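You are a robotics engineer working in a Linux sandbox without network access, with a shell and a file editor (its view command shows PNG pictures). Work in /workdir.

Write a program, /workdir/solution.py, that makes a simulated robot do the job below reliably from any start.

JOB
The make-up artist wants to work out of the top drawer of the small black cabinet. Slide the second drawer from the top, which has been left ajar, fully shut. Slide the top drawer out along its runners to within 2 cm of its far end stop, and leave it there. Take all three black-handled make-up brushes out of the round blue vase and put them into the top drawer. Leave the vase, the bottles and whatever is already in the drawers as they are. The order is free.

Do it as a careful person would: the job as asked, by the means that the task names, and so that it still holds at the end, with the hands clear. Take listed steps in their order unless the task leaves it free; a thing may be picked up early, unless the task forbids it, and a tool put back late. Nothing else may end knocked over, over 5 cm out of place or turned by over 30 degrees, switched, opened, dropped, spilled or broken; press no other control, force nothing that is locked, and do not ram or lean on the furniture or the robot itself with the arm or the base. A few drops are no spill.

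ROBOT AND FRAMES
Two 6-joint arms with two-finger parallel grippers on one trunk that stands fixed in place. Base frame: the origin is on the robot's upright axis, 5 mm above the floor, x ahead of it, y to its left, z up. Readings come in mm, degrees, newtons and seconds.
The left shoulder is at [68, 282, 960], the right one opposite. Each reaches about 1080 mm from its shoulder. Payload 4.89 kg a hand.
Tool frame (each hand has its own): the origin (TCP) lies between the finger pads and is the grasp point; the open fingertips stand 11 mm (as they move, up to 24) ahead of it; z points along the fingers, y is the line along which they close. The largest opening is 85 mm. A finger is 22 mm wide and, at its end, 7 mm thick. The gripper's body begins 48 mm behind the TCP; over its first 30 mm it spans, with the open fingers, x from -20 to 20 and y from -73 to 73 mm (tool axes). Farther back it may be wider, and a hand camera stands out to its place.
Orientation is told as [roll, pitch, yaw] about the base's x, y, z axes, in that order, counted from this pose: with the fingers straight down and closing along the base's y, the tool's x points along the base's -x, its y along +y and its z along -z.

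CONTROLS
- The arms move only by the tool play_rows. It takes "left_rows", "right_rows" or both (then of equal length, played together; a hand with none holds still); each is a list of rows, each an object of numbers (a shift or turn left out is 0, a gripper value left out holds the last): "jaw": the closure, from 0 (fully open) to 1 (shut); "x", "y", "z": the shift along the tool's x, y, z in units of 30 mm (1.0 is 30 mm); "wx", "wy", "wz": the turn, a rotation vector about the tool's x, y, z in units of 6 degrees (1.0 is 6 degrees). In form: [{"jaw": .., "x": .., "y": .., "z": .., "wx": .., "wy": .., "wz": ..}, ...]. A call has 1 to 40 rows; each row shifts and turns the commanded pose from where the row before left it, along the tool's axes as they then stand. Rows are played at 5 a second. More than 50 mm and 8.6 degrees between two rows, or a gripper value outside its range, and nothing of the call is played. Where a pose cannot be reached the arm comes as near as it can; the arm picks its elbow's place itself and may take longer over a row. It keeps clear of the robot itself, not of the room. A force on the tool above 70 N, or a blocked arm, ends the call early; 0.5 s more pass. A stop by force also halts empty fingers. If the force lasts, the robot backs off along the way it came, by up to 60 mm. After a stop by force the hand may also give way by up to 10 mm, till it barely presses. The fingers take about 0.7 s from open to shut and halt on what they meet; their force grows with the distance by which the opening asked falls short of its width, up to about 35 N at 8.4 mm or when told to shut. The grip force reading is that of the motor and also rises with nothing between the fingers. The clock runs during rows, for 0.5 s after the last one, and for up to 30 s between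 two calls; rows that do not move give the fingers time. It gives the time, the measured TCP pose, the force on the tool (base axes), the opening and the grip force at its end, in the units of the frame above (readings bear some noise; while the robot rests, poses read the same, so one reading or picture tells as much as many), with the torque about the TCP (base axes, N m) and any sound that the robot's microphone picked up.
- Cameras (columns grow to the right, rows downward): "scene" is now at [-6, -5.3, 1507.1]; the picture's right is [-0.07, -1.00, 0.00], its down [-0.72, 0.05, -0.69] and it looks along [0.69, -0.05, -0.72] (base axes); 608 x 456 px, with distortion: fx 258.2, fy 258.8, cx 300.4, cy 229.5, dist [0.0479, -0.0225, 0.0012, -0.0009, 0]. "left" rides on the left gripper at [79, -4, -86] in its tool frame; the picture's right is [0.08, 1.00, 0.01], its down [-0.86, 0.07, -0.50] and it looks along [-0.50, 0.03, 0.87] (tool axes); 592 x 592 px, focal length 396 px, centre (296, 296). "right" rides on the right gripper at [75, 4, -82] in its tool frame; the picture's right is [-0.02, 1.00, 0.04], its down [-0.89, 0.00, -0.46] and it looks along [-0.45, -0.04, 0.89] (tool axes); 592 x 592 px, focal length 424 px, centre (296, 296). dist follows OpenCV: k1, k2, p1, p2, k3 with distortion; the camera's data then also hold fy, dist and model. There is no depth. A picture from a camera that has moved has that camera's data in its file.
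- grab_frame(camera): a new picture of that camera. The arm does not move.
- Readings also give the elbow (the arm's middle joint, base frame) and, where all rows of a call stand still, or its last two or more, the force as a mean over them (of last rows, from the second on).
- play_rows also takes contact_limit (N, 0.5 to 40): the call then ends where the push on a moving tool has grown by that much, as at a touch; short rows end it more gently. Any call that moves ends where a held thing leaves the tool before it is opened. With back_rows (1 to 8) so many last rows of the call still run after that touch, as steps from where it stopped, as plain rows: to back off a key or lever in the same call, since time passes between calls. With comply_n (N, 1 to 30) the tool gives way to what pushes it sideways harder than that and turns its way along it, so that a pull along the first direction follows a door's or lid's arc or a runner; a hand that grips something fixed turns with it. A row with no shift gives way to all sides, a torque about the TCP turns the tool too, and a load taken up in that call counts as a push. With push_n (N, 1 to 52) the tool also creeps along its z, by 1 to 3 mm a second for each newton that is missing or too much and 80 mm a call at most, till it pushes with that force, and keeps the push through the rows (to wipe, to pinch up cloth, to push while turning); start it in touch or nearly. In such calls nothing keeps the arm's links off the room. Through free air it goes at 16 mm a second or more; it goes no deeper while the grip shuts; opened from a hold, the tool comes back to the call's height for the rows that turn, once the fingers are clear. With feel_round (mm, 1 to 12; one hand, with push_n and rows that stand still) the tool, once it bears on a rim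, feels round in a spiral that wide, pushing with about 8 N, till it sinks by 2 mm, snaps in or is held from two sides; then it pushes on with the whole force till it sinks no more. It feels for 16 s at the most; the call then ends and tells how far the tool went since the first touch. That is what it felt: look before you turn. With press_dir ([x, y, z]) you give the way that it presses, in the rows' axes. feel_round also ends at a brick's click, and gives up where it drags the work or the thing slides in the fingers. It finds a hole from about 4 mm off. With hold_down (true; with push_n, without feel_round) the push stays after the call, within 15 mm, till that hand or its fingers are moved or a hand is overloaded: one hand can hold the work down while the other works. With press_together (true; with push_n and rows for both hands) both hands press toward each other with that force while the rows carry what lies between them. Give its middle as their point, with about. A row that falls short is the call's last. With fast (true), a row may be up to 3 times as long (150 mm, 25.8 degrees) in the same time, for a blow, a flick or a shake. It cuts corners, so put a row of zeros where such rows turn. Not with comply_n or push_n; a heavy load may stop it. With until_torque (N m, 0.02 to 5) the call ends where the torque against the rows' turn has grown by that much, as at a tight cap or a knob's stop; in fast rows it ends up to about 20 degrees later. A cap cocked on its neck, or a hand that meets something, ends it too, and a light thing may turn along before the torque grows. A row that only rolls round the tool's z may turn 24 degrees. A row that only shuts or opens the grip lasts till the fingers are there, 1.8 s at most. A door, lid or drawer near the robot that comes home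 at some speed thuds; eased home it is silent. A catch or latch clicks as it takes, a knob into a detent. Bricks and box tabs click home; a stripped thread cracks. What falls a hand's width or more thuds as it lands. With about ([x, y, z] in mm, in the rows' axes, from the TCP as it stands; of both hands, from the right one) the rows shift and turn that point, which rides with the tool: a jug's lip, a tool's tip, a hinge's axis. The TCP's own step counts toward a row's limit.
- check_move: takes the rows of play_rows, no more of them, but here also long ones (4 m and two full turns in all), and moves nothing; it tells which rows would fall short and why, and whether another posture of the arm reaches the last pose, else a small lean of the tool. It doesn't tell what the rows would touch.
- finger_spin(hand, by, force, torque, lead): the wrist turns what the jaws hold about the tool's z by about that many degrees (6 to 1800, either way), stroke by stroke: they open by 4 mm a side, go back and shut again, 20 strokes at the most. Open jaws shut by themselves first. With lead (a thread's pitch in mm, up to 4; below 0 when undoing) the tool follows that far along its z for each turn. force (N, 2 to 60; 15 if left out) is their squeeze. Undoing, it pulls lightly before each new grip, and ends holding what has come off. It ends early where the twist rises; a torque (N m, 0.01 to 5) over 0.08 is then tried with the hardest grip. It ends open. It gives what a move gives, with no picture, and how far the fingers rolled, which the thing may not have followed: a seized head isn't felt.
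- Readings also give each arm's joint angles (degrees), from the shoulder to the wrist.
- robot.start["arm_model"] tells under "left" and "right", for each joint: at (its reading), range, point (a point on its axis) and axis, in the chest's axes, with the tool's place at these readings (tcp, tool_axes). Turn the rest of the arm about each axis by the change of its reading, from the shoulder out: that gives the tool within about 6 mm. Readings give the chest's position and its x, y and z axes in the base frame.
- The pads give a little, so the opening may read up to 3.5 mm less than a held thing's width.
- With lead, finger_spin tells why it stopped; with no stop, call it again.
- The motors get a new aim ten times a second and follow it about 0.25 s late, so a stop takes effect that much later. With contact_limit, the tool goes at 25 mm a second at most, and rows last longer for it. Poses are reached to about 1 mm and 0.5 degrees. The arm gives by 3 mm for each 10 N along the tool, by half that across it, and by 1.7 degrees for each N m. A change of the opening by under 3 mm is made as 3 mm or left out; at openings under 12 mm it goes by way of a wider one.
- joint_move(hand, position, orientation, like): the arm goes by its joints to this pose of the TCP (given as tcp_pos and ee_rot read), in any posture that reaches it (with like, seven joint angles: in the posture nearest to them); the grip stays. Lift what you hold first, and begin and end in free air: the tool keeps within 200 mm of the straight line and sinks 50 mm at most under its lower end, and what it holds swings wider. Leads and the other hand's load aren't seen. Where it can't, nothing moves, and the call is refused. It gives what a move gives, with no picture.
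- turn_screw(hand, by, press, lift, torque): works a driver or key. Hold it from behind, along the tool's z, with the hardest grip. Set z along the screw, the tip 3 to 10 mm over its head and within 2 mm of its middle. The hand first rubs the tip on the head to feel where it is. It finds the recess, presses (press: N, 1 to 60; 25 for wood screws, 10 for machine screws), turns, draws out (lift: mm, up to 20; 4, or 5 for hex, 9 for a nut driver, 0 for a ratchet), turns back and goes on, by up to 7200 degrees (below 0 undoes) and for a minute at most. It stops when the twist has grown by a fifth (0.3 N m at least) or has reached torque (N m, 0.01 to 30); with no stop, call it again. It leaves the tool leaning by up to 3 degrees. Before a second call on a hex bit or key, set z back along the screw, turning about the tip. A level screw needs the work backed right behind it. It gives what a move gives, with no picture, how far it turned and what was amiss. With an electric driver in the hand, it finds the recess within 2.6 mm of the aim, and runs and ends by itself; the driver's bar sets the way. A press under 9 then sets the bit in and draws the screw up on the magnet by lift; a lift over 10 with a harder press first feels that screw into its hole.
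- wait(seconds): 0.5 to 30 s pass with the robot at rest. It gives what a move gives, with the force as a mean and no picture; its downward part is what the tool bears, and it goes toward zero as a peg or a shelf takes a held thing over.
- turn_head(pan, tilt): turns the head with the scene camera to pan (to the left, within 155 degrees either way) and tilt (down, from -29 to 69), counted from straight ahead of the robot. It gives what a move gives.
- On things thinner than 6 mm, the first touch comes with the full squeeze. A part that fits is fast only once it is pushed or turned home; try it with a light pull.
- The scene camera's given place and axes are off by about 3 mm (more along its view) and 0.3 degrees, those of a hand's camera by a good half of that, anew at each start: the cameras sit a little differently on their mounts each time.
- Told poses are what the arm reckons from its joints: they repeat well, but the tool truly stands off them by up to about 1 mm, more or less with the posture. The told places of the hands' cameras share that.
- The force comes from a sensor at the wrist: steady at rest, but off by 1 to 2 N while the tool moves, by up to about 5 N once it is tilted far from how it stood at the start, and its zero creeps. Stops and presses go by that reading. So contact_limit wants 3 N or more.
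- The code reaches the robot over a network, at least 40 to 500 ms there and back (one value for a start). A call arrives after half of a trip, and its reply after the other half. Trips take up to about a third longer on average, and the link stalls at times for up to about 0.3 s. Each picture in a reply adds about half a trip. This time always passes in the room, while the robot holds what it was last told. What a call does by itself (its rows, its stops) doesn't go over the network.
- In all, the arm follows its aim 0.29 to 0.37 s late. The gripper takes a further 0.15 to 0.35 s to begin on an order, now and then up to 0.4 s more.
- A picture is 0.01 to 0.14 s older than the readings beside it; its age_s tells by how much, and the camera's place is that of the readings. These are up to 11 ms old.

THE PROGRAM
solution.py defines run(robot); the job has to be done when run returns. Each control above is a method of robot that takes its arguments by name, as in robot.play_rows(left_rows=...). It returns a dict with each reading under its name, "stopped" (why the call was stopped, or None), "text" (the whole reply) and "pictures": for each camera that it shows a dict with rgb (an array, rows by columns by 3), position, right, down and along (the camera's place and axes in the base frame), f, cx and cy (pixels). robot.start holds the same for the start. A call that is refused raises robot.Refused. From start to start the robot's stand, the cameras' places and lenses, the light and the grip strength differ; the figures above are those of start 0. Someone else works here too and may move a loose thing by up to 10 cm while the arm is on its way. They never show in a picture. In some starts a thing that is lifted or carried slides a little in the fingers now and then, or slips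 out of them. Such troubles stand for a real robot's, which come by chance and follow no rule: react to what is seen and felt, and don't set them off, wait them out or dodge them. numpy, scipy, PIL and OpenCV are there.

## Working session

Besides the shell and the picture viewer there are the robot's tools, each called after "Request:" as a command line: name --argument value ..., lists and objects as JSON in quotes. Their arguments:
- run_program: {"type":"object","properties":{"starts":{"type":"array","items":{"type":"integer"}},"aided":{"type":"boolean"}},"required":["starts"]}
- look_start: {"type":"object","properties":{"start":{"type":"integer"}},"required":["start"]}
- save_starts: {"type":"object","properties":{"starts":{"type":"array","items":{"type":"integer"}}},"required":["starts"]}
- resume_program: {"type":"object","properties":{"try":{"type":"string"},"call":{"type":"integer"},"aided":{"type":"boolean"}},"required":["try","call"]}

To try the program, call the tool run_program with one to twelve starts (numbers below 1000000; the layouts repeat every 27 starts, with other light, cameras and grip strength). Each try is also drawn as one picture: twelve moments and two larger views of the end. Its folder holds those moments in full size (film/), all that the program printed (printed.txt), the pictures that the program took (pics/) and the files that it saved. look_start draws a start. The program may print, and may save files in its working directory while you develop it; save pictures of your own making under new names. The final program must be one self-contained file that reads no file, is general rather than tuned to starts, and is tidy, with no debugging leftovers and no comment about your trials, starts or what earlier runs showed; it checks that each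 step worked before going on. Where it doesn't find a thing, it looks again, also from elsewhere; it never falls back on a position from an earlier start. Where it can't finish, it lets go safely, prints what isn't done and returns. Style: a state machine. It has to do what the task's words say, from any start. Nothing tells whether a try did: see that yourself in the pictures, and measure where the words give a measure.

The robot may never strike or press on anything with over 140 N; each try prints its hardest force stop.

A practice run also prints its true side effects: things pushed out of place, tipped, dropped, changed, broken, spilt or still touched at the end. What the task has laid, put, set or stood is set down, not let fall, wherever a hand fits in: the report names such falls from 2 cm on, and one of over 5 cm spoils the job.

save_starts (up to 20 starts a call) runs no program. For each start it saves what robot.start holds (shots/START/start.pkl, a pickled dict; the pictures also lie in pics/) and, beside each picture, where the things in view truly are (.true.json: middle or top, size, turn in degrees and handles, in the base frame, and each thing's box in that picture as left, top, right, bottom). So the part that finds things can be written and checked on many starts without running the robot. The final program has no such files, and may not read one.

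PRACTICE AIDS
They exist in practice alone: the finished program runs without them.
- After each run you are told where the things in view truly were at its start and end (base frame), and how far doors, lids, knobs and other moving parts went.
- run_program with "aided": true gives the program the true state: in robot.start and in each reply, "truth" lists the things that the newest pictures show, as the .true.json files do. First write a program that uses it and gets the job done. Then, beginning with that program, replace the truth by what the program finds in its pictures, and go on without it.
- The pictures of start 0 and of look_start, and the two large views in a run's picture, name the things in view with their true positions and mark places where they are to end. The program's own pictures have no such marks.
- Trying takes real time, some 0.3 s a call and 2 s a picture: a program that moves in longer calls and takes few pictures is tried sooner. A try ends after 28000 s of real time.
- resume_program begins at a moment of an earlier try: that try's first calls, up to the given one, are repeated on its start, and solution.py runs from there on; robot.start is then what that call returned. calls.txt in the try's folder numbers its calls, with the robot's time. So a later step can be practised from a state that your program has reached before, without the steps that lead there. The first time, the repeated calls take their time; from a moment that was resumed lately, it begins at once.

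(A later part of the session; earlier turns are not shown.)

View /workdir/dev/m.png

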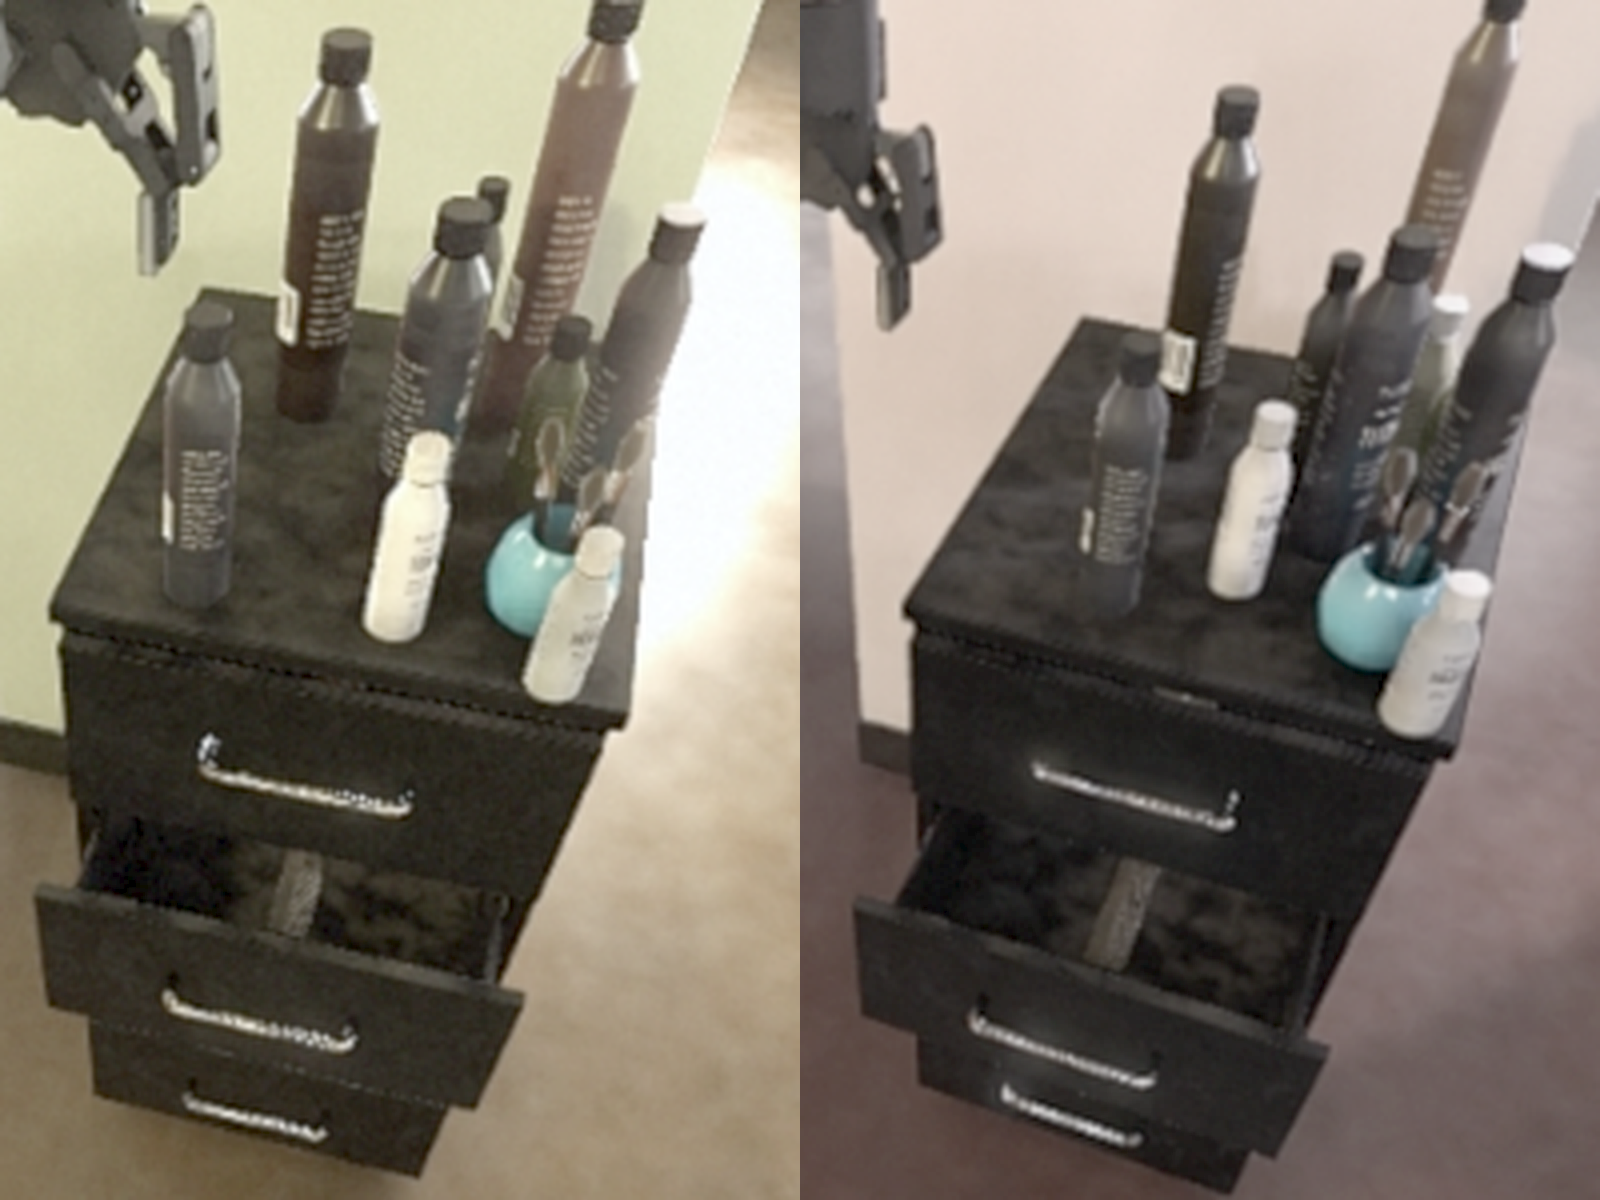

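View /workdir/dev/m2.png

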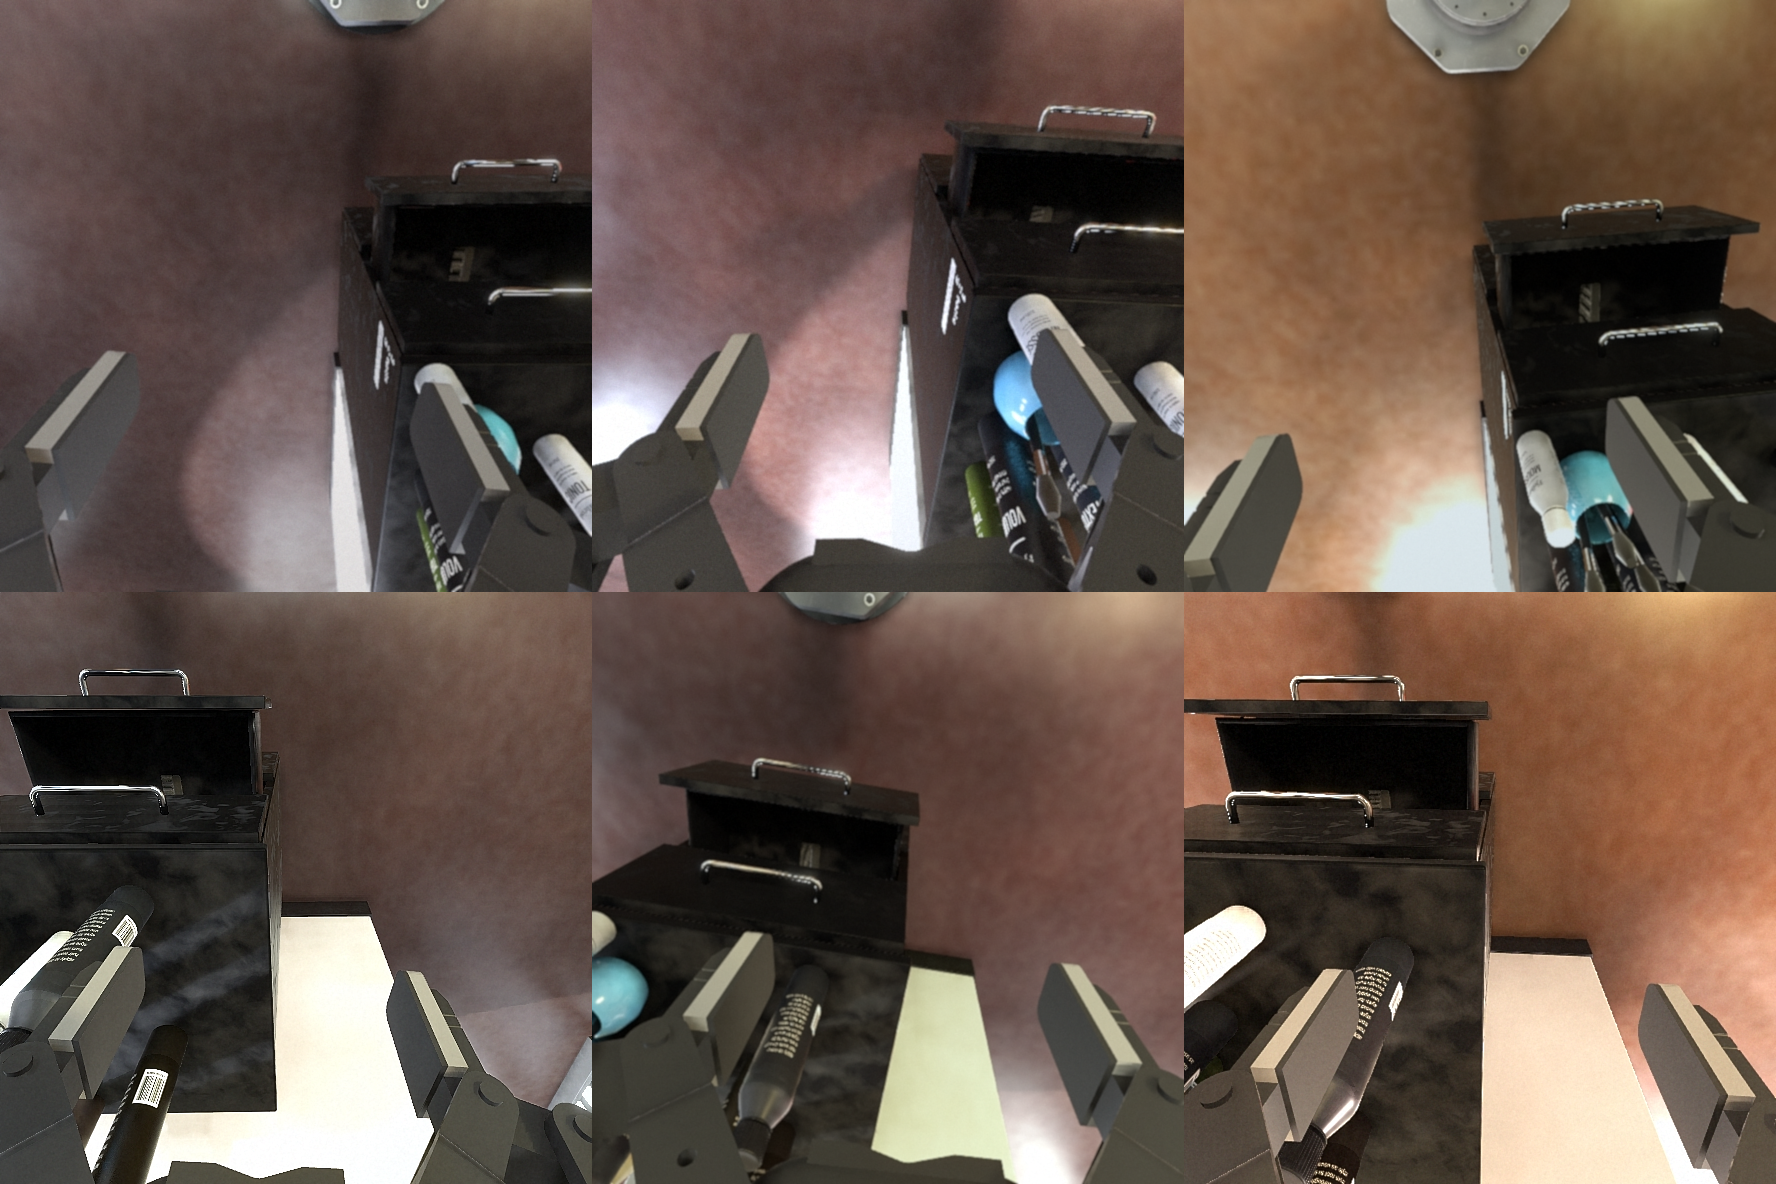

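```bash
cd /workdir && cat > dev/base.py <<'E'
import numpy as np, cv2, json, pickle
from scipy.spatial.transform import Rotation as Rot
R0=np.diag([-1.,1.,-1.])
def unit(v):
    v=np.asarray(v,float); return v/np.linalg.norm(v)
def rpy2R(r): return Rot.from_euler('xyz',r,degrees=True).as_matrix()@R0
def R2rpy(R): return Rot.from_matrix(R@R0).as_euler('xyz',degrees=True)
def tool(heading,tilt,roll=0):
    """tool z leans by tilt from straight down toward heading; roll 0: camera below/behind"""
    return Rot.from_euler('z',heading,degrees=True).as_matrix()@Rot.from_euler('y',-tilt,degrees=True).as_matrix()@R0@Rot.from_euler('z',roll,degrees=True).as_matrix()
class Kin:
    def __init__(s,m,chest=(0,0,960.)):
        s.at=np.array(m['at']);s.rng=np.array(m['range']);s.pt=np.array(m['point'])+chest;s.ax=np.array(m['axis']);s.tcp=np.array(m['tcp'])+chest;s.R=np.array(m['tool_axes']).T
        s.idx=[i for i in range(7) if np.linalg.norm(s.ax[i])>0.5]
    def fk(s,q):
        R=np.eye(3);t=np.zeros(3);P=[];A=[]
        for i in s.idx:
            P.append(R@s.pt[i]+t);A.append(R@s.ax[i])
            Ri=cv2.Rodrigues(unit(s.ax[i])*np.radians(q[i]-s.at[i]))[0]
            t=t+R@(s.pt[i]-Ri@s.pt[i]);R=R@Ri
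        return R@s.tcp+t,R@s.R,np.array(P),np.array(A)
    def ik(s,p,R,q,n=30):
        q=np.array(q,float)
        for _ in range(n):
            pp,RR,P,A=s.fk(q)
            e=np.r_[(p-pp)/300,Rot.from_matrix(R@RR.T).as_rotvec()]
            if np.linalg.norm(e)<1e-4: break
            J=np.c_[np.cross(A,pp-P)/300,A].T
            d=np.linalg.solve(J.T@J+1e-4*np.eye(6),J.T@e)
            d*=min(1,0.3/np.abs(d).max())
            q[s.idx]+=np.degrees(d)
        return q,np.linalg.norm(e)
    def follow(s,q,p,R,n=20):
        p0,R0_,_,_=s.fk(q);w=Rot.from_matrix(R0_.T@R).as_rotvec()
        for k in range(1,n+1):
            q,e=s.ik(p0+(np.array(p)-p0)*k/n,R0_@Rot.from_rotvec(w*k/n).as_matrix(),q)
        return q,e
class Bot:
    def __init__(s,robot):
        s.r=robot;s.last=robot.start
    def pose(s,h): return np.array(s.last[h+'_tcp_pos'],float),rpy2R(s.last[h+'_ee_rot'])
    def rows(s,p0,R0_,p,R,step=30.,turn=6.,jaw=None):
        w=Rot.from_matrix(R0_.T@R).as_rotvec();d=np.array(p,float)-p0
        n=max(1,int(np.ceil(max(np.linalg.norm(d)/step,np.degrees(np.linalg.norm(w))/turn))))
        out=[]
        for k in range(n):
            l=(R0_@Rot.from_rotvec(w*k/n).as_matrix()).T@d/n/30;ww=np.degrees(w)/n/6
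            r=dict(zip(('x','y','z','wx','wy','wz'),map(float,np.r_[l,ww])))
            if jaw is not None:r['jaw']=jaw
            out.append(r)
        return out
    def upd(s,r):
        s.last={**s.last,**r};return r
    def show(s,h,tag=''):
        r=s.last
        print(tag,'t',r['time_s'],h,r[h+'_tcp_pos'],r[h+'_ee_rot'],'F',r[h+'_force'],'o',r[h+'_opening'],r[h+'_gripper_force'],'q',r[h+'_joint angles'],r['stopped'])
    def move(s,h,p,R=None,step=30.,turn=6.,jaw=None,**kw):
        p0,Rc=s.pose(h)
        rows=s.rows(p0,Rc,p,Rc if R is None else R,step,turn,jaw)
        for i in range(0,len(rows),40):
            r=s.upd(s.r.play_rows(**{h+'_rows':rows[i:i+40]},**kw))
            if r['stopped']:break
        s.show(h,'move->%s'%np.round(p,1).tolist())
        return r
    def jaw(s,h,j):
        r=s.upd(s.r.play_rows(**{h+'_rows':[{'jaw':j}]}));s.show(h,'jaw %.2f'%j);return r
    def look(s,c):
        r=s.upd(s.r.grab_frame(camera=c));return r['pictures'][c]
E
cat > dev/k1.py <<'E'
import sys;sys.path.insert(0,'dev')
from base import *
np.set_printoptions(precision=0,suppress=True,linewidth=200)
d=pickle.load(open('shots/0/start.pkl','rb'))
for h in ['left','right']:
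  K=Kin(d['arm_model'][h])
  for hy in (13,210):
    for t in (35,50):
      q=K.at.copy()
      print(h,hy,t)
      for p in ([450,hy,800],[450,hy,580],[700,hy,580],[640,hy,765],[325,hy,765]):
        q,e=K.follow(q,p,tool(0,t))
        P=K.fk(q)[2]
        print('  ',p,q,round(e,3),'elbow',P[2],'w1',P[3],'w2',P[4])
E
python3 dev/k1.py
```

```text
left 13 35
   [450, 13, 800] [ 42.  33.   0. 126. 186. 113.  36.] 0.0 elbow [ 226.  261. 1318.] w1 [330. 167. 952.] w2 [245.  72. 952.]
   [450, 13, 580] [ 42.  67.   0. 116. 211. 113.  36.] 0.0 elbow [ 347.  152. 1124.] w1 [330. 167. 732.] w2 [245.  72. 732.]
   [700, 13, 580] [ 27.  72.   0.  87. 191. 105.  23.] 0.0 elbow [ 417.  230. 1091.] w1 [543. 165. 725.] w2 [486.  52. 725.]
   [640, 13, 765] [ 30.  46.   0. 104. 182. 107.  25.] 0.0 elbow [ 324.  261. 1253.] w1 [490. 166. 911.] w2 [427.  55. 911.]
   [325, 13, 765] [ 54.  34.   0. 135. 192. 118.  49.] 0.0 elbow [ 194.  221. 1311.] w1 [236. 162. 926.] w2 [132.  88. 926.]
left 13 50
   [450, 13, 800] [ 46.  42.   0. 127. 209. 124.  34.] 0.0 elbow [ 251.  211. 1277.] w1 [303. 157. 892.] w2 [211.  69. 892.]
   [450, 13, 580] [ 46.  76.   0. 112. 228. 124.  34.] 0.0 elbow [ 341.  117. 1060.] w1 [303. 157. 672.] w2 [211.  69. 672.]
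   [700, 13, 580] [ 29.  79.   0.  85. 210. 112.  20.] 0.0 elbow [ 421.  211. 1040.] w1 [516. 158. 663.] w2 [454.  47. 663.]
   [640, 13, 765] [ 32.  53.   0. 106. 204. 114.  22.] 0.0 elbow [ 344.  233. 1216.] w1 [463. 158. 850.] w2 [395.  51. 850.]
   [325, 13, 765] [ 60.  45.   0. 134. 210. 132.  48.] 0.0 elbow [ 203.  157. 1261.] w1 [207. 151. 869.] w2 [ 97.  87. 869.]
left 210 35
   [450, 210, 800] [ 16.  28.   0. 150. 212.  99.  13.] 0.0 elbow [ 252.  359. 1334.] w1 [266. 355. 942.] w2 [231. 232. 942.]
   [450, 210, 580] [ 16.  76.   0. 134. 244.  99.  13.] 0.0 elbow [ 455.  301. 1061.] w1 [266. 355. 722.] w2 [231. 232. 722.]
   [700, 210, 580] [  8.  69.   0. 104. 208.  95.   7.] 0.0 elbow [ 452.  355. 1111.] w1 [499. 348. 721.] w2 [480. 222. 721.]
   [640, 210, 765] [ 10.  41.   0. 123. 198.  95.   8.] 0.0 elbow [ 332.  367. 1283.] w1 [441. 349. 906.] w2 [420. 224. 906.]
   [325, 210, 765] [ 26.  46.   0. 162. 240. 104.  22.] 0.0 elbow [ 332.  281. 1256.] w1 [165. 361. 910.] w2 [110. 247. 910.]
left 210 50
   [450, 210, 800] [ 19.  46.   0. 151. 245. 104.  12.] 0.0 elbow [ 346.  317. 1257.] w1 [242. 352. 881.] w2 [202. 231. 881.]
   [450, 210, 580] [ 19.  88.   0. 128. 264. 104.  12.] 0.0 elbow [460. 278. 978.] w1 [242. 352. 661.] w2 [202. 231. 661.]
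   [700, 210, 580] [  9.  78.   0. 102. 229.  97.   6.] 0.0 elbow [ 469.  346. 1051.] w1 [471. 346. 659.] w2 [451. 220. 659.]
   [640, 210, 765] [ 11.  50.   0. 125. 224.  98.   7.] 0.0 elbow [ 377.  354. 1235.] w1 [414. 347. 845.] w2 [391. 222. 845.]
   [325, 210, 765] [ 33.  68.   0. 159. 272. 114.  22.] 0.0 elbow [ 388.  202. 1120.] w1 [149. 355. 850.] w2 [ 80. 248. 850.]
right 13 35
   [450, 13, 800] [ 44.  34.   0. 123. 183. 114.  39.] 0.0 elbow [ 224. -250. 1313.] w1 [ 336. -140.  953.] w2 [247. -50. 953.]
   [450, 13, 580] [ 44.  67.   0. 113. 206. 114.  39.] 0.0 elbow [ 335. -141. 1125.] w1 [ 336. -140.  733.] w2 [247. -50. 733.]
   [700, 13, 580] [ 29.  73.   0.  83. 188. 106.  25.] 0.0 elbow [ 411. -216. 1085.] w1 [ 549. -139.  726.] w2 [487. -29. 726.]
   [640, 13, 765] [ 32.  48.   0. 101. 179. 108.  27.] 0.0 elbow [ 322. -248. 1247.] w1 [ 495. -140.  912.] w2 [428. -32. 912.]
   [325, 13, 765] [ 56.  35.   0. 131. 187. 119.  51.] 0.0 elbow [ 189. -213. 1308.] w1 [ 241. -135.  927.] w2 [135. -65. 927.]
right 13 50
   [450, 13, 800] [ 48.  42.   0. 124. 204. 125.  36.] 0.0 elbow [ 245. -201. 1274.] w1 [ 308. -130.  894.] w2 [213. -46. 894.]
   [450, 13, 580] [ 48.  76.   0. 109. 223. 125.  36.] 0.0 elbow [ 328. -107. 1064.] w1 [ 308. -130.  674.] w2 [213. -46. 674.]
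   [700, 13, 580] [ 31.  80.   0.  82. 207. 113.  21.] 0.0 elbow [ 414. -197. 1036.] w1 [ 521. -132.  664.] w2 [455. -23. 664.]
   [640, 13, 765] [ 34.  54.   0. 103. 201. 116.  24.] 0.0 elbow [ 339. -220. 1210.] w1 [ 468. -132.  850.] w2 [396. -27. 850.]
   [325, 13, 765] [ 62.  45.   0. 130. 204. 132.  50.] 0.0 elbow [ 195. -153. 1262.] w1 [ 210. -124.  872.] w2 [ 98. -64. 872.]
right 210 35
   [450, 210, 800] [ 57.  46.   0.  91. 159. 119.  51.] 0.0 elbow [ 223. -158. 1253.] w1 [366.  62. 963.] w2 [260. 132. 963.]
   [450, 210, 580] [ 57.  71.   0.  83. 175. 119.  51.] 0.0 elbow [ 274.  -79. 1096.] w1 [366.  62. 743.] w2 [260. 132. 743.]
   [700, 210, 580] [ 42.  84.   0.  50. 161. 113.  36.] 0.0 elbow [ 370. -132. 1004.] w1 [580.  56. 732.] w2 [495. 151. 732.]
   [640, 210, 765] [ 45.  60.   0.  70. 157. 114.  39.] 0.0 elbow [ 316. -155. 1172.] w1 [528.  57. 919.] w2 [438. 147. 919.]
   [325, 210, 765] [ 67.  46.   0.  99. 160. 122.  62.] 0.0 elbow [ 175. -137. 1256.] w1 [265.  71. 936.] w2 [148. 122. 936.]
right 210 50
   [450, 210, 800] [ 60.  52.   0.  93. 175. 132.  48.] 0.0 elbow [ 219. -126. 1223.] w1 [332.  72. 905.] w2 [222. 135. 905.]
   [450, 210, 580] [ 60.  78.   0.  80. 189. 132.  48.] 0.0 elbow [ 260.  -55. 1048.] w1 [332.  72. 685.] w2 [222. 135. 685.]
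   [700, 210, 580] [ 44.  90.   0.  48. 178. 122.  32.] 0.0 elbow [ 360. -118.  960.] w1 [549.  66. 671.] w2 [460. 157. 671.]
   [640, 210, 765] [ 48.  65.   0.  72. 175. 124.  35.] 0.0 elbow [ 314. -132. 1143.] w1 [496.  67. 858.] w2 [402. 152. 858.]
   [325, 210, 765] [ 71.  52.   0.  99. 172. 136.  61.] 0.0 elbow [ 164. -104. 1224.] w1 [229.  80. 884.] w2 [109. 122. 884.]
```

```bash
cd /workdir && cat > dev/e1.py <<'E'
def run(robot):
    b=Bot(robot)
    T=robot.start['truth']; print(json.dumps(T)[:600])
    things=T if isinstance(T,list) else T['things']
    g=lambda n:[t for t in things if n in t['name']]
    h1=np.array(g('top drawer')[0]['handles'][0]);h2=np.array(g('second drawer')[0]['handles'][0])
    c=np.array(g('top drawer')[0]['centre']);a=c-h2;a[2]=0;a=unit(a);yaw=np.degrees(np.arctan2(a[1],a[0]))
    up=np.array([0,0,1.])
    print(h1,h2,yaw)
    R=tool(yaw,45,90)
    r=b.move('left',h1-a*260+up*200,R);print(r['text']);print(r.keys(),r['pictures'].keys())
    b.look('left');b.look('scene')
    b.move('left',h2-R[:,2]*130,R);b.look('left')
    b.jaw('left',0.6)
    b.move('left',h2-R[:,2]*50,R);b.look('left')
    r=b.move('left',h2-R[:,2]*10,R,contact_limit=8);b.look('left');print(r['text'])
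    b.jaw('left',1);b.look('left');b.look('scene')
    for i in range(8):
        p,_=b.pose('left')
        r=b.move('left',p+a*25,R,step=10,contact_limit=25)
        if r['stopped']:print(r['text']);break
    b.look('left')
    b.jaw('left',0.6)
    p,_=b.pose('left');b.move('left',p-R[:,2]*90,R)
    b.move('left',h1-R[:,2]*100,R);b.look('left')
    b.move('left',h1-R[:,2]*10,R,contact_limit=8)
    b.jaw('left',1)
    for i in range(10):
        p,_=b.pose('left')
        r=b.move('left',p-a*40,R,step=10,contact_limit=25)
        if r['stopped']:print(r['text']);break
    b.look('left');b.look('scene')
    b.jaw('left',0.6)
    p,_=b.pose('left');b.move('left',p-R[:,2]*30,R)
    p,_=b.pose('left');b.move('left',p+up*200+a*50,R)
    b.move('left',h1-a*120+up*260,tool(yaw,-20),jaw=0);b.look('left');b.look('scene')
    b.move('left',robot.start['left_tcp_pos'],tool(0,0));b.look('scene')
E
cat dev/base.py dev/e1.py > solution.py
```

```text
(no output)
```

Request:
run_program --starts '[0]' --aided true

```text
start 0: the program ran to its end; ended at 65 s after 43 calls; force stops 0; side effects: none; picture: runs/002_start0/film.png
truly, at the start (base frame, mm): black cabinet second drawer middle [778.0, 124.0, 523.0], slid to 96.2 (shut 0.0, open 300.0); black cabinet top drawer middle [875.0, 121.0, 712.0], slid to 0.0 (shut 0.0, open 300.0); make-up brush middle [783.0, -17.0, 938.0], turned -174.0 degrees; make-up brush middle [814.0, 5.0, 938.0], turned 66.0 degrees; make-up brush middle [818.0, -33.0, 938.0], turned -54.0 degrees; smoothing lotion bottle middle [829.0, 252.0, 958.0], turned 86.0 degrees; mousse bottle middle [737.0, -35.0, 924.0], turned -42.0 degrees; scalp tonic bottle middle [829.0, 112.0, 934.0], turned -52.0 degrees; globe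 vase middle [805.0, -15.0, 899.0], turned 6.0 degrees; volume lotion bottle middle [895.0, -40.0, 983.0], turned -12.0 degrees
truly, at the end (base frame, mm): black cabinet second drawer middle [875.0, 121.0, 523.0], slid to 0.0 (shut 0.0, open 300.0); black cabinet top drawer middle [575.0, 130.0, 712.0], slid to 300.0 (shut 0.0, open 300.0); make-up brush middle [783.0, -17.0, 938.0], turned -174.0 degrees; inside of the black cabinet top drawer top [642.0, 128.0, 660.0], turned -2.0 degrees; make-up brush middle [814.0, 5.0, 938.0], turned 66.0 degrees; make-up brush middle [818.0, -33.0, 938.0], turned -54.0 degrees; mousse bottle middle [737.0, -35.0, 924.0], turned -42.0 degrees; smoothing lotion bottle middle [829.0, 252.0, 958.0], turned 86.0 degrees; scalp tonic bottle middle [829.0, 112.0, 934.0], turned -52.0 degrees; globe vase middle [805.0, -15.0, 899.0], turned 6.0 degrees; volume lotion bottle middle [895.0, -40.0, 983.0], turned -12.0 degrees
truly, parts that move: black cabinet second drawer slides from 0 (shut) to 300 (open) mm: 96.2 at the start, -0 to 96.6 on the way, 0 at the end; black cabinet top drawer slides from 0 (shut) to 300 (open) mm: 0 at the start, 0 to 300 on the way, 300 at the end; black cabinet third drawer slides from 0 (shut) to 300 (open) mm: 0 at the start, 0 to 0 on the way, 0 at the end
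46.1 left [477.7, 130.4, 768.9] [45.0, 0.0, -91.7] F [2.6, 0.1, 0.5] o 9.6 34.7 q [28.2, 44.1, 0.0, 138.6, 224.5, 108.4, -70.5] None
move->[437.7, 131.5, 768.9] t 48.5 left [437.3, 131.7, 768.8] [45.0, 0.1, -91.5] F [2.2, 0.5, -0.1] o 9.6 34.9 q [31.6, 44.4, 0.0, 142.7, 227.9, 110.8, -67.8] None
move->[397.3, 132.8, 768.8] t 50.9 left [396.5, 132.8, 768.8] [45.1, 0.2, -91.4] F [2.2, 3.9, 4.3] o 9.6 34.7 q [35.7, 45.1, 0.0, 146.4, 231.1, 113.7, -64.4] None
move->[356.5, 133.9, 768.8] t 52.9 left [378.5, 133.5, 768.6] [45.7, 0.1, -91.6] F [2.1, 2.4, 1.3] o 9.6 35.5 q [37.8, 46.2, 0.0, 148.0, 233.7, 115.1, -62.9] stopped in row 4 (left hand): the force on the tool changed by as much as was asked; the commanded pose now lies on the row's line, as far along as the tool got
time_s: 52.9
left_tcp_pos: [378.5, 133.5, 768.6]
left_ee_rot: [45.7, 0.1, -91.6]
left_force: [2.1, 2.4, 1.3]
left_wrist_torque: [0.01, 0.03, -0.27]
left_opening: 9.6
left_gripper_force: 35.5
left_joint angles: [37.8, 46.2, 0.0, 148.0, 233.7, 115.1, -62.9]
left_elbow: [298.1, 225.8, 1254.2]
right_tcp_pos: [523.0, -203.5, 1141.9]
right_ee_rot: [-0.2, 0.0, 0.2]
right_force: [-0.1, 0.2, -0.6]
right_wrist_torque: [-0.03, -0.02, 0.01]
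right_opening: 85.2
right_gripper_force: 0.1
right_joint angles: [9.9, 0.2, 0.0, 90.0, 90.2, 90.2, 9.7]
right_elbow: [60.0, -413.0, 1385.1]
left joints allow a turn about the tool's z of: [110.0, -230.0]
chest position: [-0.0, 0.0, 960.1]
chest axes: [[1.0, 0.0, 0.0], [0.0, 1.0, 0.0], [0.0, 0.0, 1.0]]
head pan, tilt: [-3.8, 46.4]
stopped in row 4 (left hand): the force on the tool changed by as much as was asked; the commanded pose now lies on the row's line, as far along as the tool got
jaw 0.60 t 54.5 left [378.3, 132.3, 767.7] [45.1, -0.3, -91.6] F [0.3, 0.9, -0.2] o 34.4 0.0 q [37.6, 45.9, 0.0, 148.0, 233.1, 114.4, -62.7] None
move->[357.1, 132.9, 788.9] t 55.7 left [356.8, 133.4, 789.6] [45.2, -0.3, -91.6] F [0.0, 0.6, -0.5] o 34.4 0.1 q [40.1, 40.7, 0.0, 150.9, 230.0, 116.0, -60.5] None
move->[406.8, 132.0, 989.6] t 57.8 left [406.7, 131.2, 989.1] [44.7, 0.2, -91.2] F [0.2, 1.0, -0.5] o 34.4 0.1 q [34.8, -5.1, 0.0, 141.9, 176.2, 113.1, -64.8] None
move->[564.0, 129.3, 1021.0] t 62.2 left [565.5, 128.7, 1021.5] [0.0, 19.9, -1.9] F [0.2, -0.3, 0.2] o 85.2 0.2 q [14.8, 22.6, 0.0, 77.7, 80.8, 85.7, 12.2] None
move->[548.9, 313.0, 1156.8] t 64.8 left [548.0, 313.2, 1156.1] [0.0, 0.0, 0.3] F [0.4, -0.5, 0.3] o 85.2 0.0 q [-3.2, -1.4, 0.0, 89.5, 88.1, 90.0, -2.9] None
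```

```bash
cd /workdir && cut -c1-260 runs/002_start0/printed.txt | grep -v '^left_\|^right_\|^chest\|^head' | head -40; ls runs/002_start0 runs/002_start0/pics; head -5 runs/002_start0/calls.txt | cut -c1-200
```

```text
[{"name": "black cabinet second drawer", "centre": [778.0, 124.0, 523.0], "handles": [[588.0, 129.0, 572.0]], "moves": "slides", "axis": [-1.0, 0.03, 0.0], "now": 96.2, "shut_open": [0.0, 300.0]}, {"name": "black cabinet top drawer", "centre": [875.0, 121.0, 7
[684. 126. 761.] [588. 129. 572.] -1.5966814490799306
move->[424.1, 133.2, 961.0] t 4.2 left [424.3, 133.0, 961.0] [45.2, -0.1, -91.3] F [0.0, 0.9, -0.2] o 85.2 0.0 q [32.7, 1.4, 0.0, 142.9, 185.0, 111.6, -66.7] None
time_s: 4.2
left joints allow a turn about the tool's z of: [100.0, -240.0]
dict_keys(['stopped', 'text', 'time_s', 'left_tcp_pos', 'left_ee_rot', 'left_force', 'left_wrist_torque', 'left_opening', 'left_gripper_force', 'left_joint angles', 'left_elbow', 'right_tcp_pos', 'right_ee_rot', 'right_force', 'right_wrist_torque', 'right_open
move->[496.1, 131.6, 663.9] t 7.3 left [495.7, 132.9, 663.8] [45.0, -0.1, -91.7] F [-0.3, 1.0, 0.7] o 85.2 0.1 q [26.5, 63.6, 0.0, 130.0, 235.9, 107.2, -71.9] None
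jaw 0.60 t 9.2 left [495.7, 132.9, 663.7] [45.0, -0.1, -91.8] F [-0.4, 0.8, 0.2] o 34.0 0.0 q [26.5, 63.7, 0.0, 130.0, 236.0, 107.2, -71.9] None
move->[552.7, 130.0, 607.4] t 10.6 left [552.9, 129.4, 607.2] [44.9, 0.5, -91.7] F [-0.7, 0.4, 0.7] o 34.0 0.0 q [23.6, 71.2, 0.0, 118.5, 232.3, 105.6, -74.4] None
move->[580.9, 129.2, 579.1] t 13.1 left [581.3, 129.7, 579.5] [44.9, 0.0, -91.7] F [-0.1, 0.9, -0.1] o 34.0 0.1 q [21.9, 74.9, 0.0, 112.7, 230.7, 104.1, -75.4] None
time_s: 13.1
left joints allow a turn about the tool's z of: [100.0, -250.0]
jaw 1.00 t 14.7 left [581.5, 129.5, 579.9] [45.0, 0.0, -91.7] F [1.8, 0.9, 2.2] o 9.6 34.5 q [21.9, 74.8, 0.0, 112.7, 230.8, 104.1, -75.5] None
move->[606.5, 128.8, 579.9] t 16.7 left [605.5, 129.1, 580.0] [45.0, 0.1, -91.8] F [-3.2, 1.6, 2.8] o 9.6 35.1 q [20.9, 74.5, 0.0, 109.9, 227.8, 103.4, -76.3] None
move->[630.5, 128.4, 580.0] t 18.4 left [630.0, 128.4, 580.0] [45.0, 0.0, -91.6] F [-2.8, 2.5, 4.1] o 9.6 34.9 q [19.9, 74.4, 0.0, 106.9, 224.9, 102.8, -76.9] None
move->[655.0, 127.7, 580.0] t 20.2 left [655.3, 127.6, 580.2] [45.0, 0.0, -91.6] F [-2.2, 1.6, 3.7] o 9.6 34.8 q [19.0, 74.5, 0.0, 103.7, 221.8, 102.2, -77.5] None
move->[680.3, 126.9, 580.2] t 21.9 left [678.1, 127.1, 580.2] [45.1, 0.0, -91.6] F [-8.5, 2.7, 4.6] o 9.6 34.9 q [18.2, 74.7, 0.0, 100.5, 219.0, 101.7, -78.1] None
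move->[703.1, 126.4, 580.2] t 23.3 left [678.8, 126.7, 579.7] [44.4, 0.2, -91.7] F [1.3, 0.6, 2.4] o 9.6 34.4 q [18.2, 74.4, 0.0, 100.5, 218.1, 101.5, -78.2] stopped in row 3 (left hand): the force on the tool changed by as much as was asked; the commanded pos
time_s: 23.3
left joints allow a turn about the tool's z of: [90.0, -250.0]
stopped in row 3 (left hand): the force on the tool changed by as much as was asked; the commanded pose now lies on the row's line, as far along as the tool got
jaw 0.60 t 24.8 left [678.7, 126.7, 579.6] [44.9, -0.4, -91.2] F [-0.2, 0.6, -0.3] o 34.4 0.0 q [18.2, 74.6, 0.0, 100.5, 218.8, 101.6, -77.6] None
move->[615.1, 128.5, 643.2] t 26.1 left [614.8, 129.3, 642.5] [45.0, 0.0, -91.8] F [0.3, 0.5, -0.1] o 34.4 0.1 q [20.4, 65.4, 0.0, 114.6, 223.5, 103.1, -76.6] None
move->[613.3, 128.0, 831.7] t 28.3 left [613.0, 128.0, 831.8] [45.1, 0.0, -91.3] F [0.0, 1.0, -0.5] o 34.4 0.0 q [20.8, 36.4, 0.0, 123.6, 203.3, 103.7, -76.0] None
move->[676.9, 126.2, 768.1] t 32.8 left [677.7, 125.2, 768.0] [45.1, 0.0, -91.8] F [-0.3, 0.6, 0.5] o 34.4 0.2 q [18.4, 48.5, 0.0, 113.0, 205.3, 101.7, -78.1] None
jaw 1.00 t 34.4 left [677.9, 125.0, 768.8] [45.2, 0.1, -91.8] F [1.8, 0.2, 3.8] o 9.6 34.9 q [18.4, 48.5, 0.0, 113.0, 205.5, 101.7, -78.2] None
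move->[637.9, 126.1, 768.8] t 36.7 left [637.4, 126.4, 768.9] [44.9, 0.1, -91.7] F [2.3, -0.6, 0.9] o 9.6 35.1 q [19.8, 46.8, 0.0, 118.7, 208.9, 102.7, -77.0] None
move->[597.4, 127.5, 768.9] t 39.1 left [597.4, 127.3, 768.8] [44.8, 0.1, -91.6] F [2.2, 0.4, 1.1] o 9.6 35.0 q [21.5, 45.5, 0.0, 124.1, 212.6, 103.9, -75.7] None
move->[557.4, 128.4, 768.8] t 41.4 left [557.7, 128.2, 769.0] [44.9, 0.0, -91.7] F [2.2, -2.1, -0.4] o 9.6 34.5 q [23.3, 44.7, 0.0, 129.3, 216.9, 105.1, -74.4] None
move->[517.7, 129.3, 769.0] t 43.8 left [517.7, 129.6, 768.9] [44.9, -0.1, -91.7] F [2.7, 1.1, 0.1] o 9.6 35.1 q [25.5, 44.2, 0.0, 134.1, 220.7, 106.5, -72.7] None
move->[477.7, 130.7, 768.9] t 46.1 left [477.7, 130.4, 768.9] [45.0, 0.0, -91.7] F [2.6, 0.1, 0.5] o 9.6 34.7 q [28.2, 44.1, 0.0, 138.6, 224.5, 108.4, -70.5] None
move->[437.7, 131.5, 768.9] t 48.5 left [437.3, 131.7, 768.8] [45.0, 0.1, -91.5] F [2.2, 0.5, -0.1] o 9.6 34.9 q [31.6, 44.4, 0.0, 142.7, 227.9, 110.8, -67.8] None
move->[397.3, 132.8, 768.8] t 50.9 left [396.5, 132.8, 768.8] [45.1, 0.2, -91.4] F [2.2, 3.9, 4.3] o 9.6 34.7 q [35.7, 45.1, 0.0, 146.4, 231.1, 113.7, -64.4] None
move->[356.5, 133.9, 768.8] t 52.9 left [378.5, 133.5, 768.6] [45.7, 0.1, -91.6] F [2.1, 2.4, 1.3] o 9.6 35.5 q [37.8, 46.2, 0.0, 148.0, 233.7, 115.1, -62.9] stopped in row 4 (left hand): the force on the tool changed by as much as was asked; the commanded pos
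time_s: 52.9
left joints allow a turn about the tool's z of: [110.0, -230.0]
stopped in row 4 (left hand): the force on the tool changed by as much as was asked; the commanded pose now lies on the row's line, as far along as the tool got
jaw 0.60 t 54.5 left [378.3, 132.3, 767.7] [45.1, -0.3, -91.6] F [0.3, 0.9, -0.2] o 34.4 0.0 q [37.6, 45.9, 0.0, 148.0, 233.1, 114.4, -62.7] None
move->[357.1, 132.9, 788.9] t 55.7 left [356.8, 133.4, 789.6] [45.2, -0.3, -91.6] F [0.0, 0.6, -0.5] o 34.4 0.1 q [40.1, 40.7, 0.0, 150.9, 230.0, 116.0, -60.5] None
move->[406.8, 132.0, 989.6] t 57.8 left [406.7, 131.2, 989.1] [44.7, 0.2, -91.2] F [0.2, 1.0, -0.5] o 34.4 0.1 q [34.8, -5.1, 0.0, 141.9, 176.2, 113.1, -64.8] None
runs/002_start0:
calls.txt
film
film.png
pics
printed.txt
solution.py

runs/002_start0/pics:
000_left.json
000_left.png
000_right.json
000_right.png
000_scene.json
000_scene.png
002_left.json
002_left.png
003_scene.json
003_scene.png
005_left.json
005_left.png
009_left.json
009_left.png
011_left.json
011_left.png
013_left.json
013_left.png
014_scene.json
014_scene.png
021_left.json
021_left.png
026_left.json
026_left.png
041_left.json
041_left.png
042_scene.json
042_scene.png
048_left.json
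048_left.png
049_scene.json
049_scene.png
051_scene.json
051_scene.png
1 4.2 s play_rows
2 4.2 s grab_frame
3 4.3 s grab_frame
4 7.3 s play_rows
5 7.4 s grab_frame
```

View /workdir/runs/002_start0/film.png

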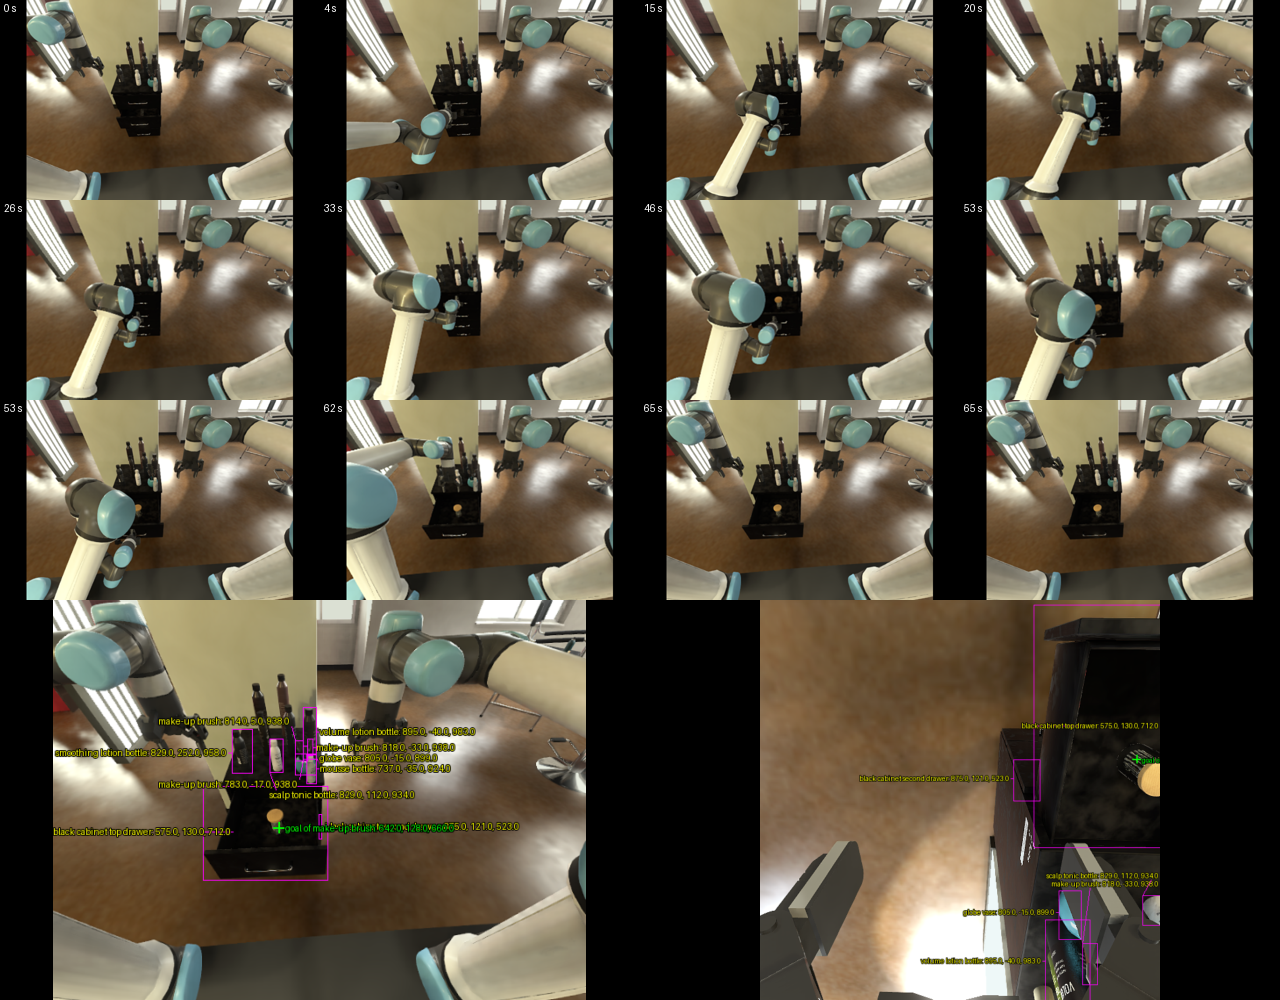

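```bash
cd /workdir && cat > dev/mont.py <<'E'
import sys,numpy as np
from PIL import Image,ImageDraw
def mont(ims,cols=3,gamma=1.0,out='/workdir/dev/m.png',labels=None,scale=1):
    ims=[Image.open(i).convert('RGB') if isinstance(i,str) else Image.fromarray(i) if isinstance(i,np.ndarray) else i for i in ims]
    if scale!=1: ims=[i.resize((int(i.width*scale),int(i.height*scale)),Image.LANCZOS) for i in ims]
    w=max(i.width for i in ims);h=max(i.height for i in ims)
    W=Image.new('RGB',(w*min(cols,len(ims)),h*((len(ims)+cols-1)//cols)))
    for k,i in enumerate(ims): W.paste(i,(w*(k%cols),h*(k//cols)))
    W=Image.fromarray((255*(np.array(W)/255.)**gamma).astype('uint8'))
    if labels:
        d=ImageDraw.Draw(W)
        for k,l in enumerate(labels): d.text((w*(k%cols)+3,h*(k//cols)+3),str(l),fill=(0,255,0))
    W.save(out)
if __name__=='__main__':
    mont(sys.argv[3:],int(sys.argv[1]),float(sys.argv[2]),labels=[a.split('/')[-1] for a in sys.argv[3:]])
E
cd runs/002_start0/pics; python3 /workdir/dev/mont.py 3 0.7 002_left.png 005_left.png 013_left.png 026_left.png 048_left.png 051_scene.png
```

```text
(no output)
```

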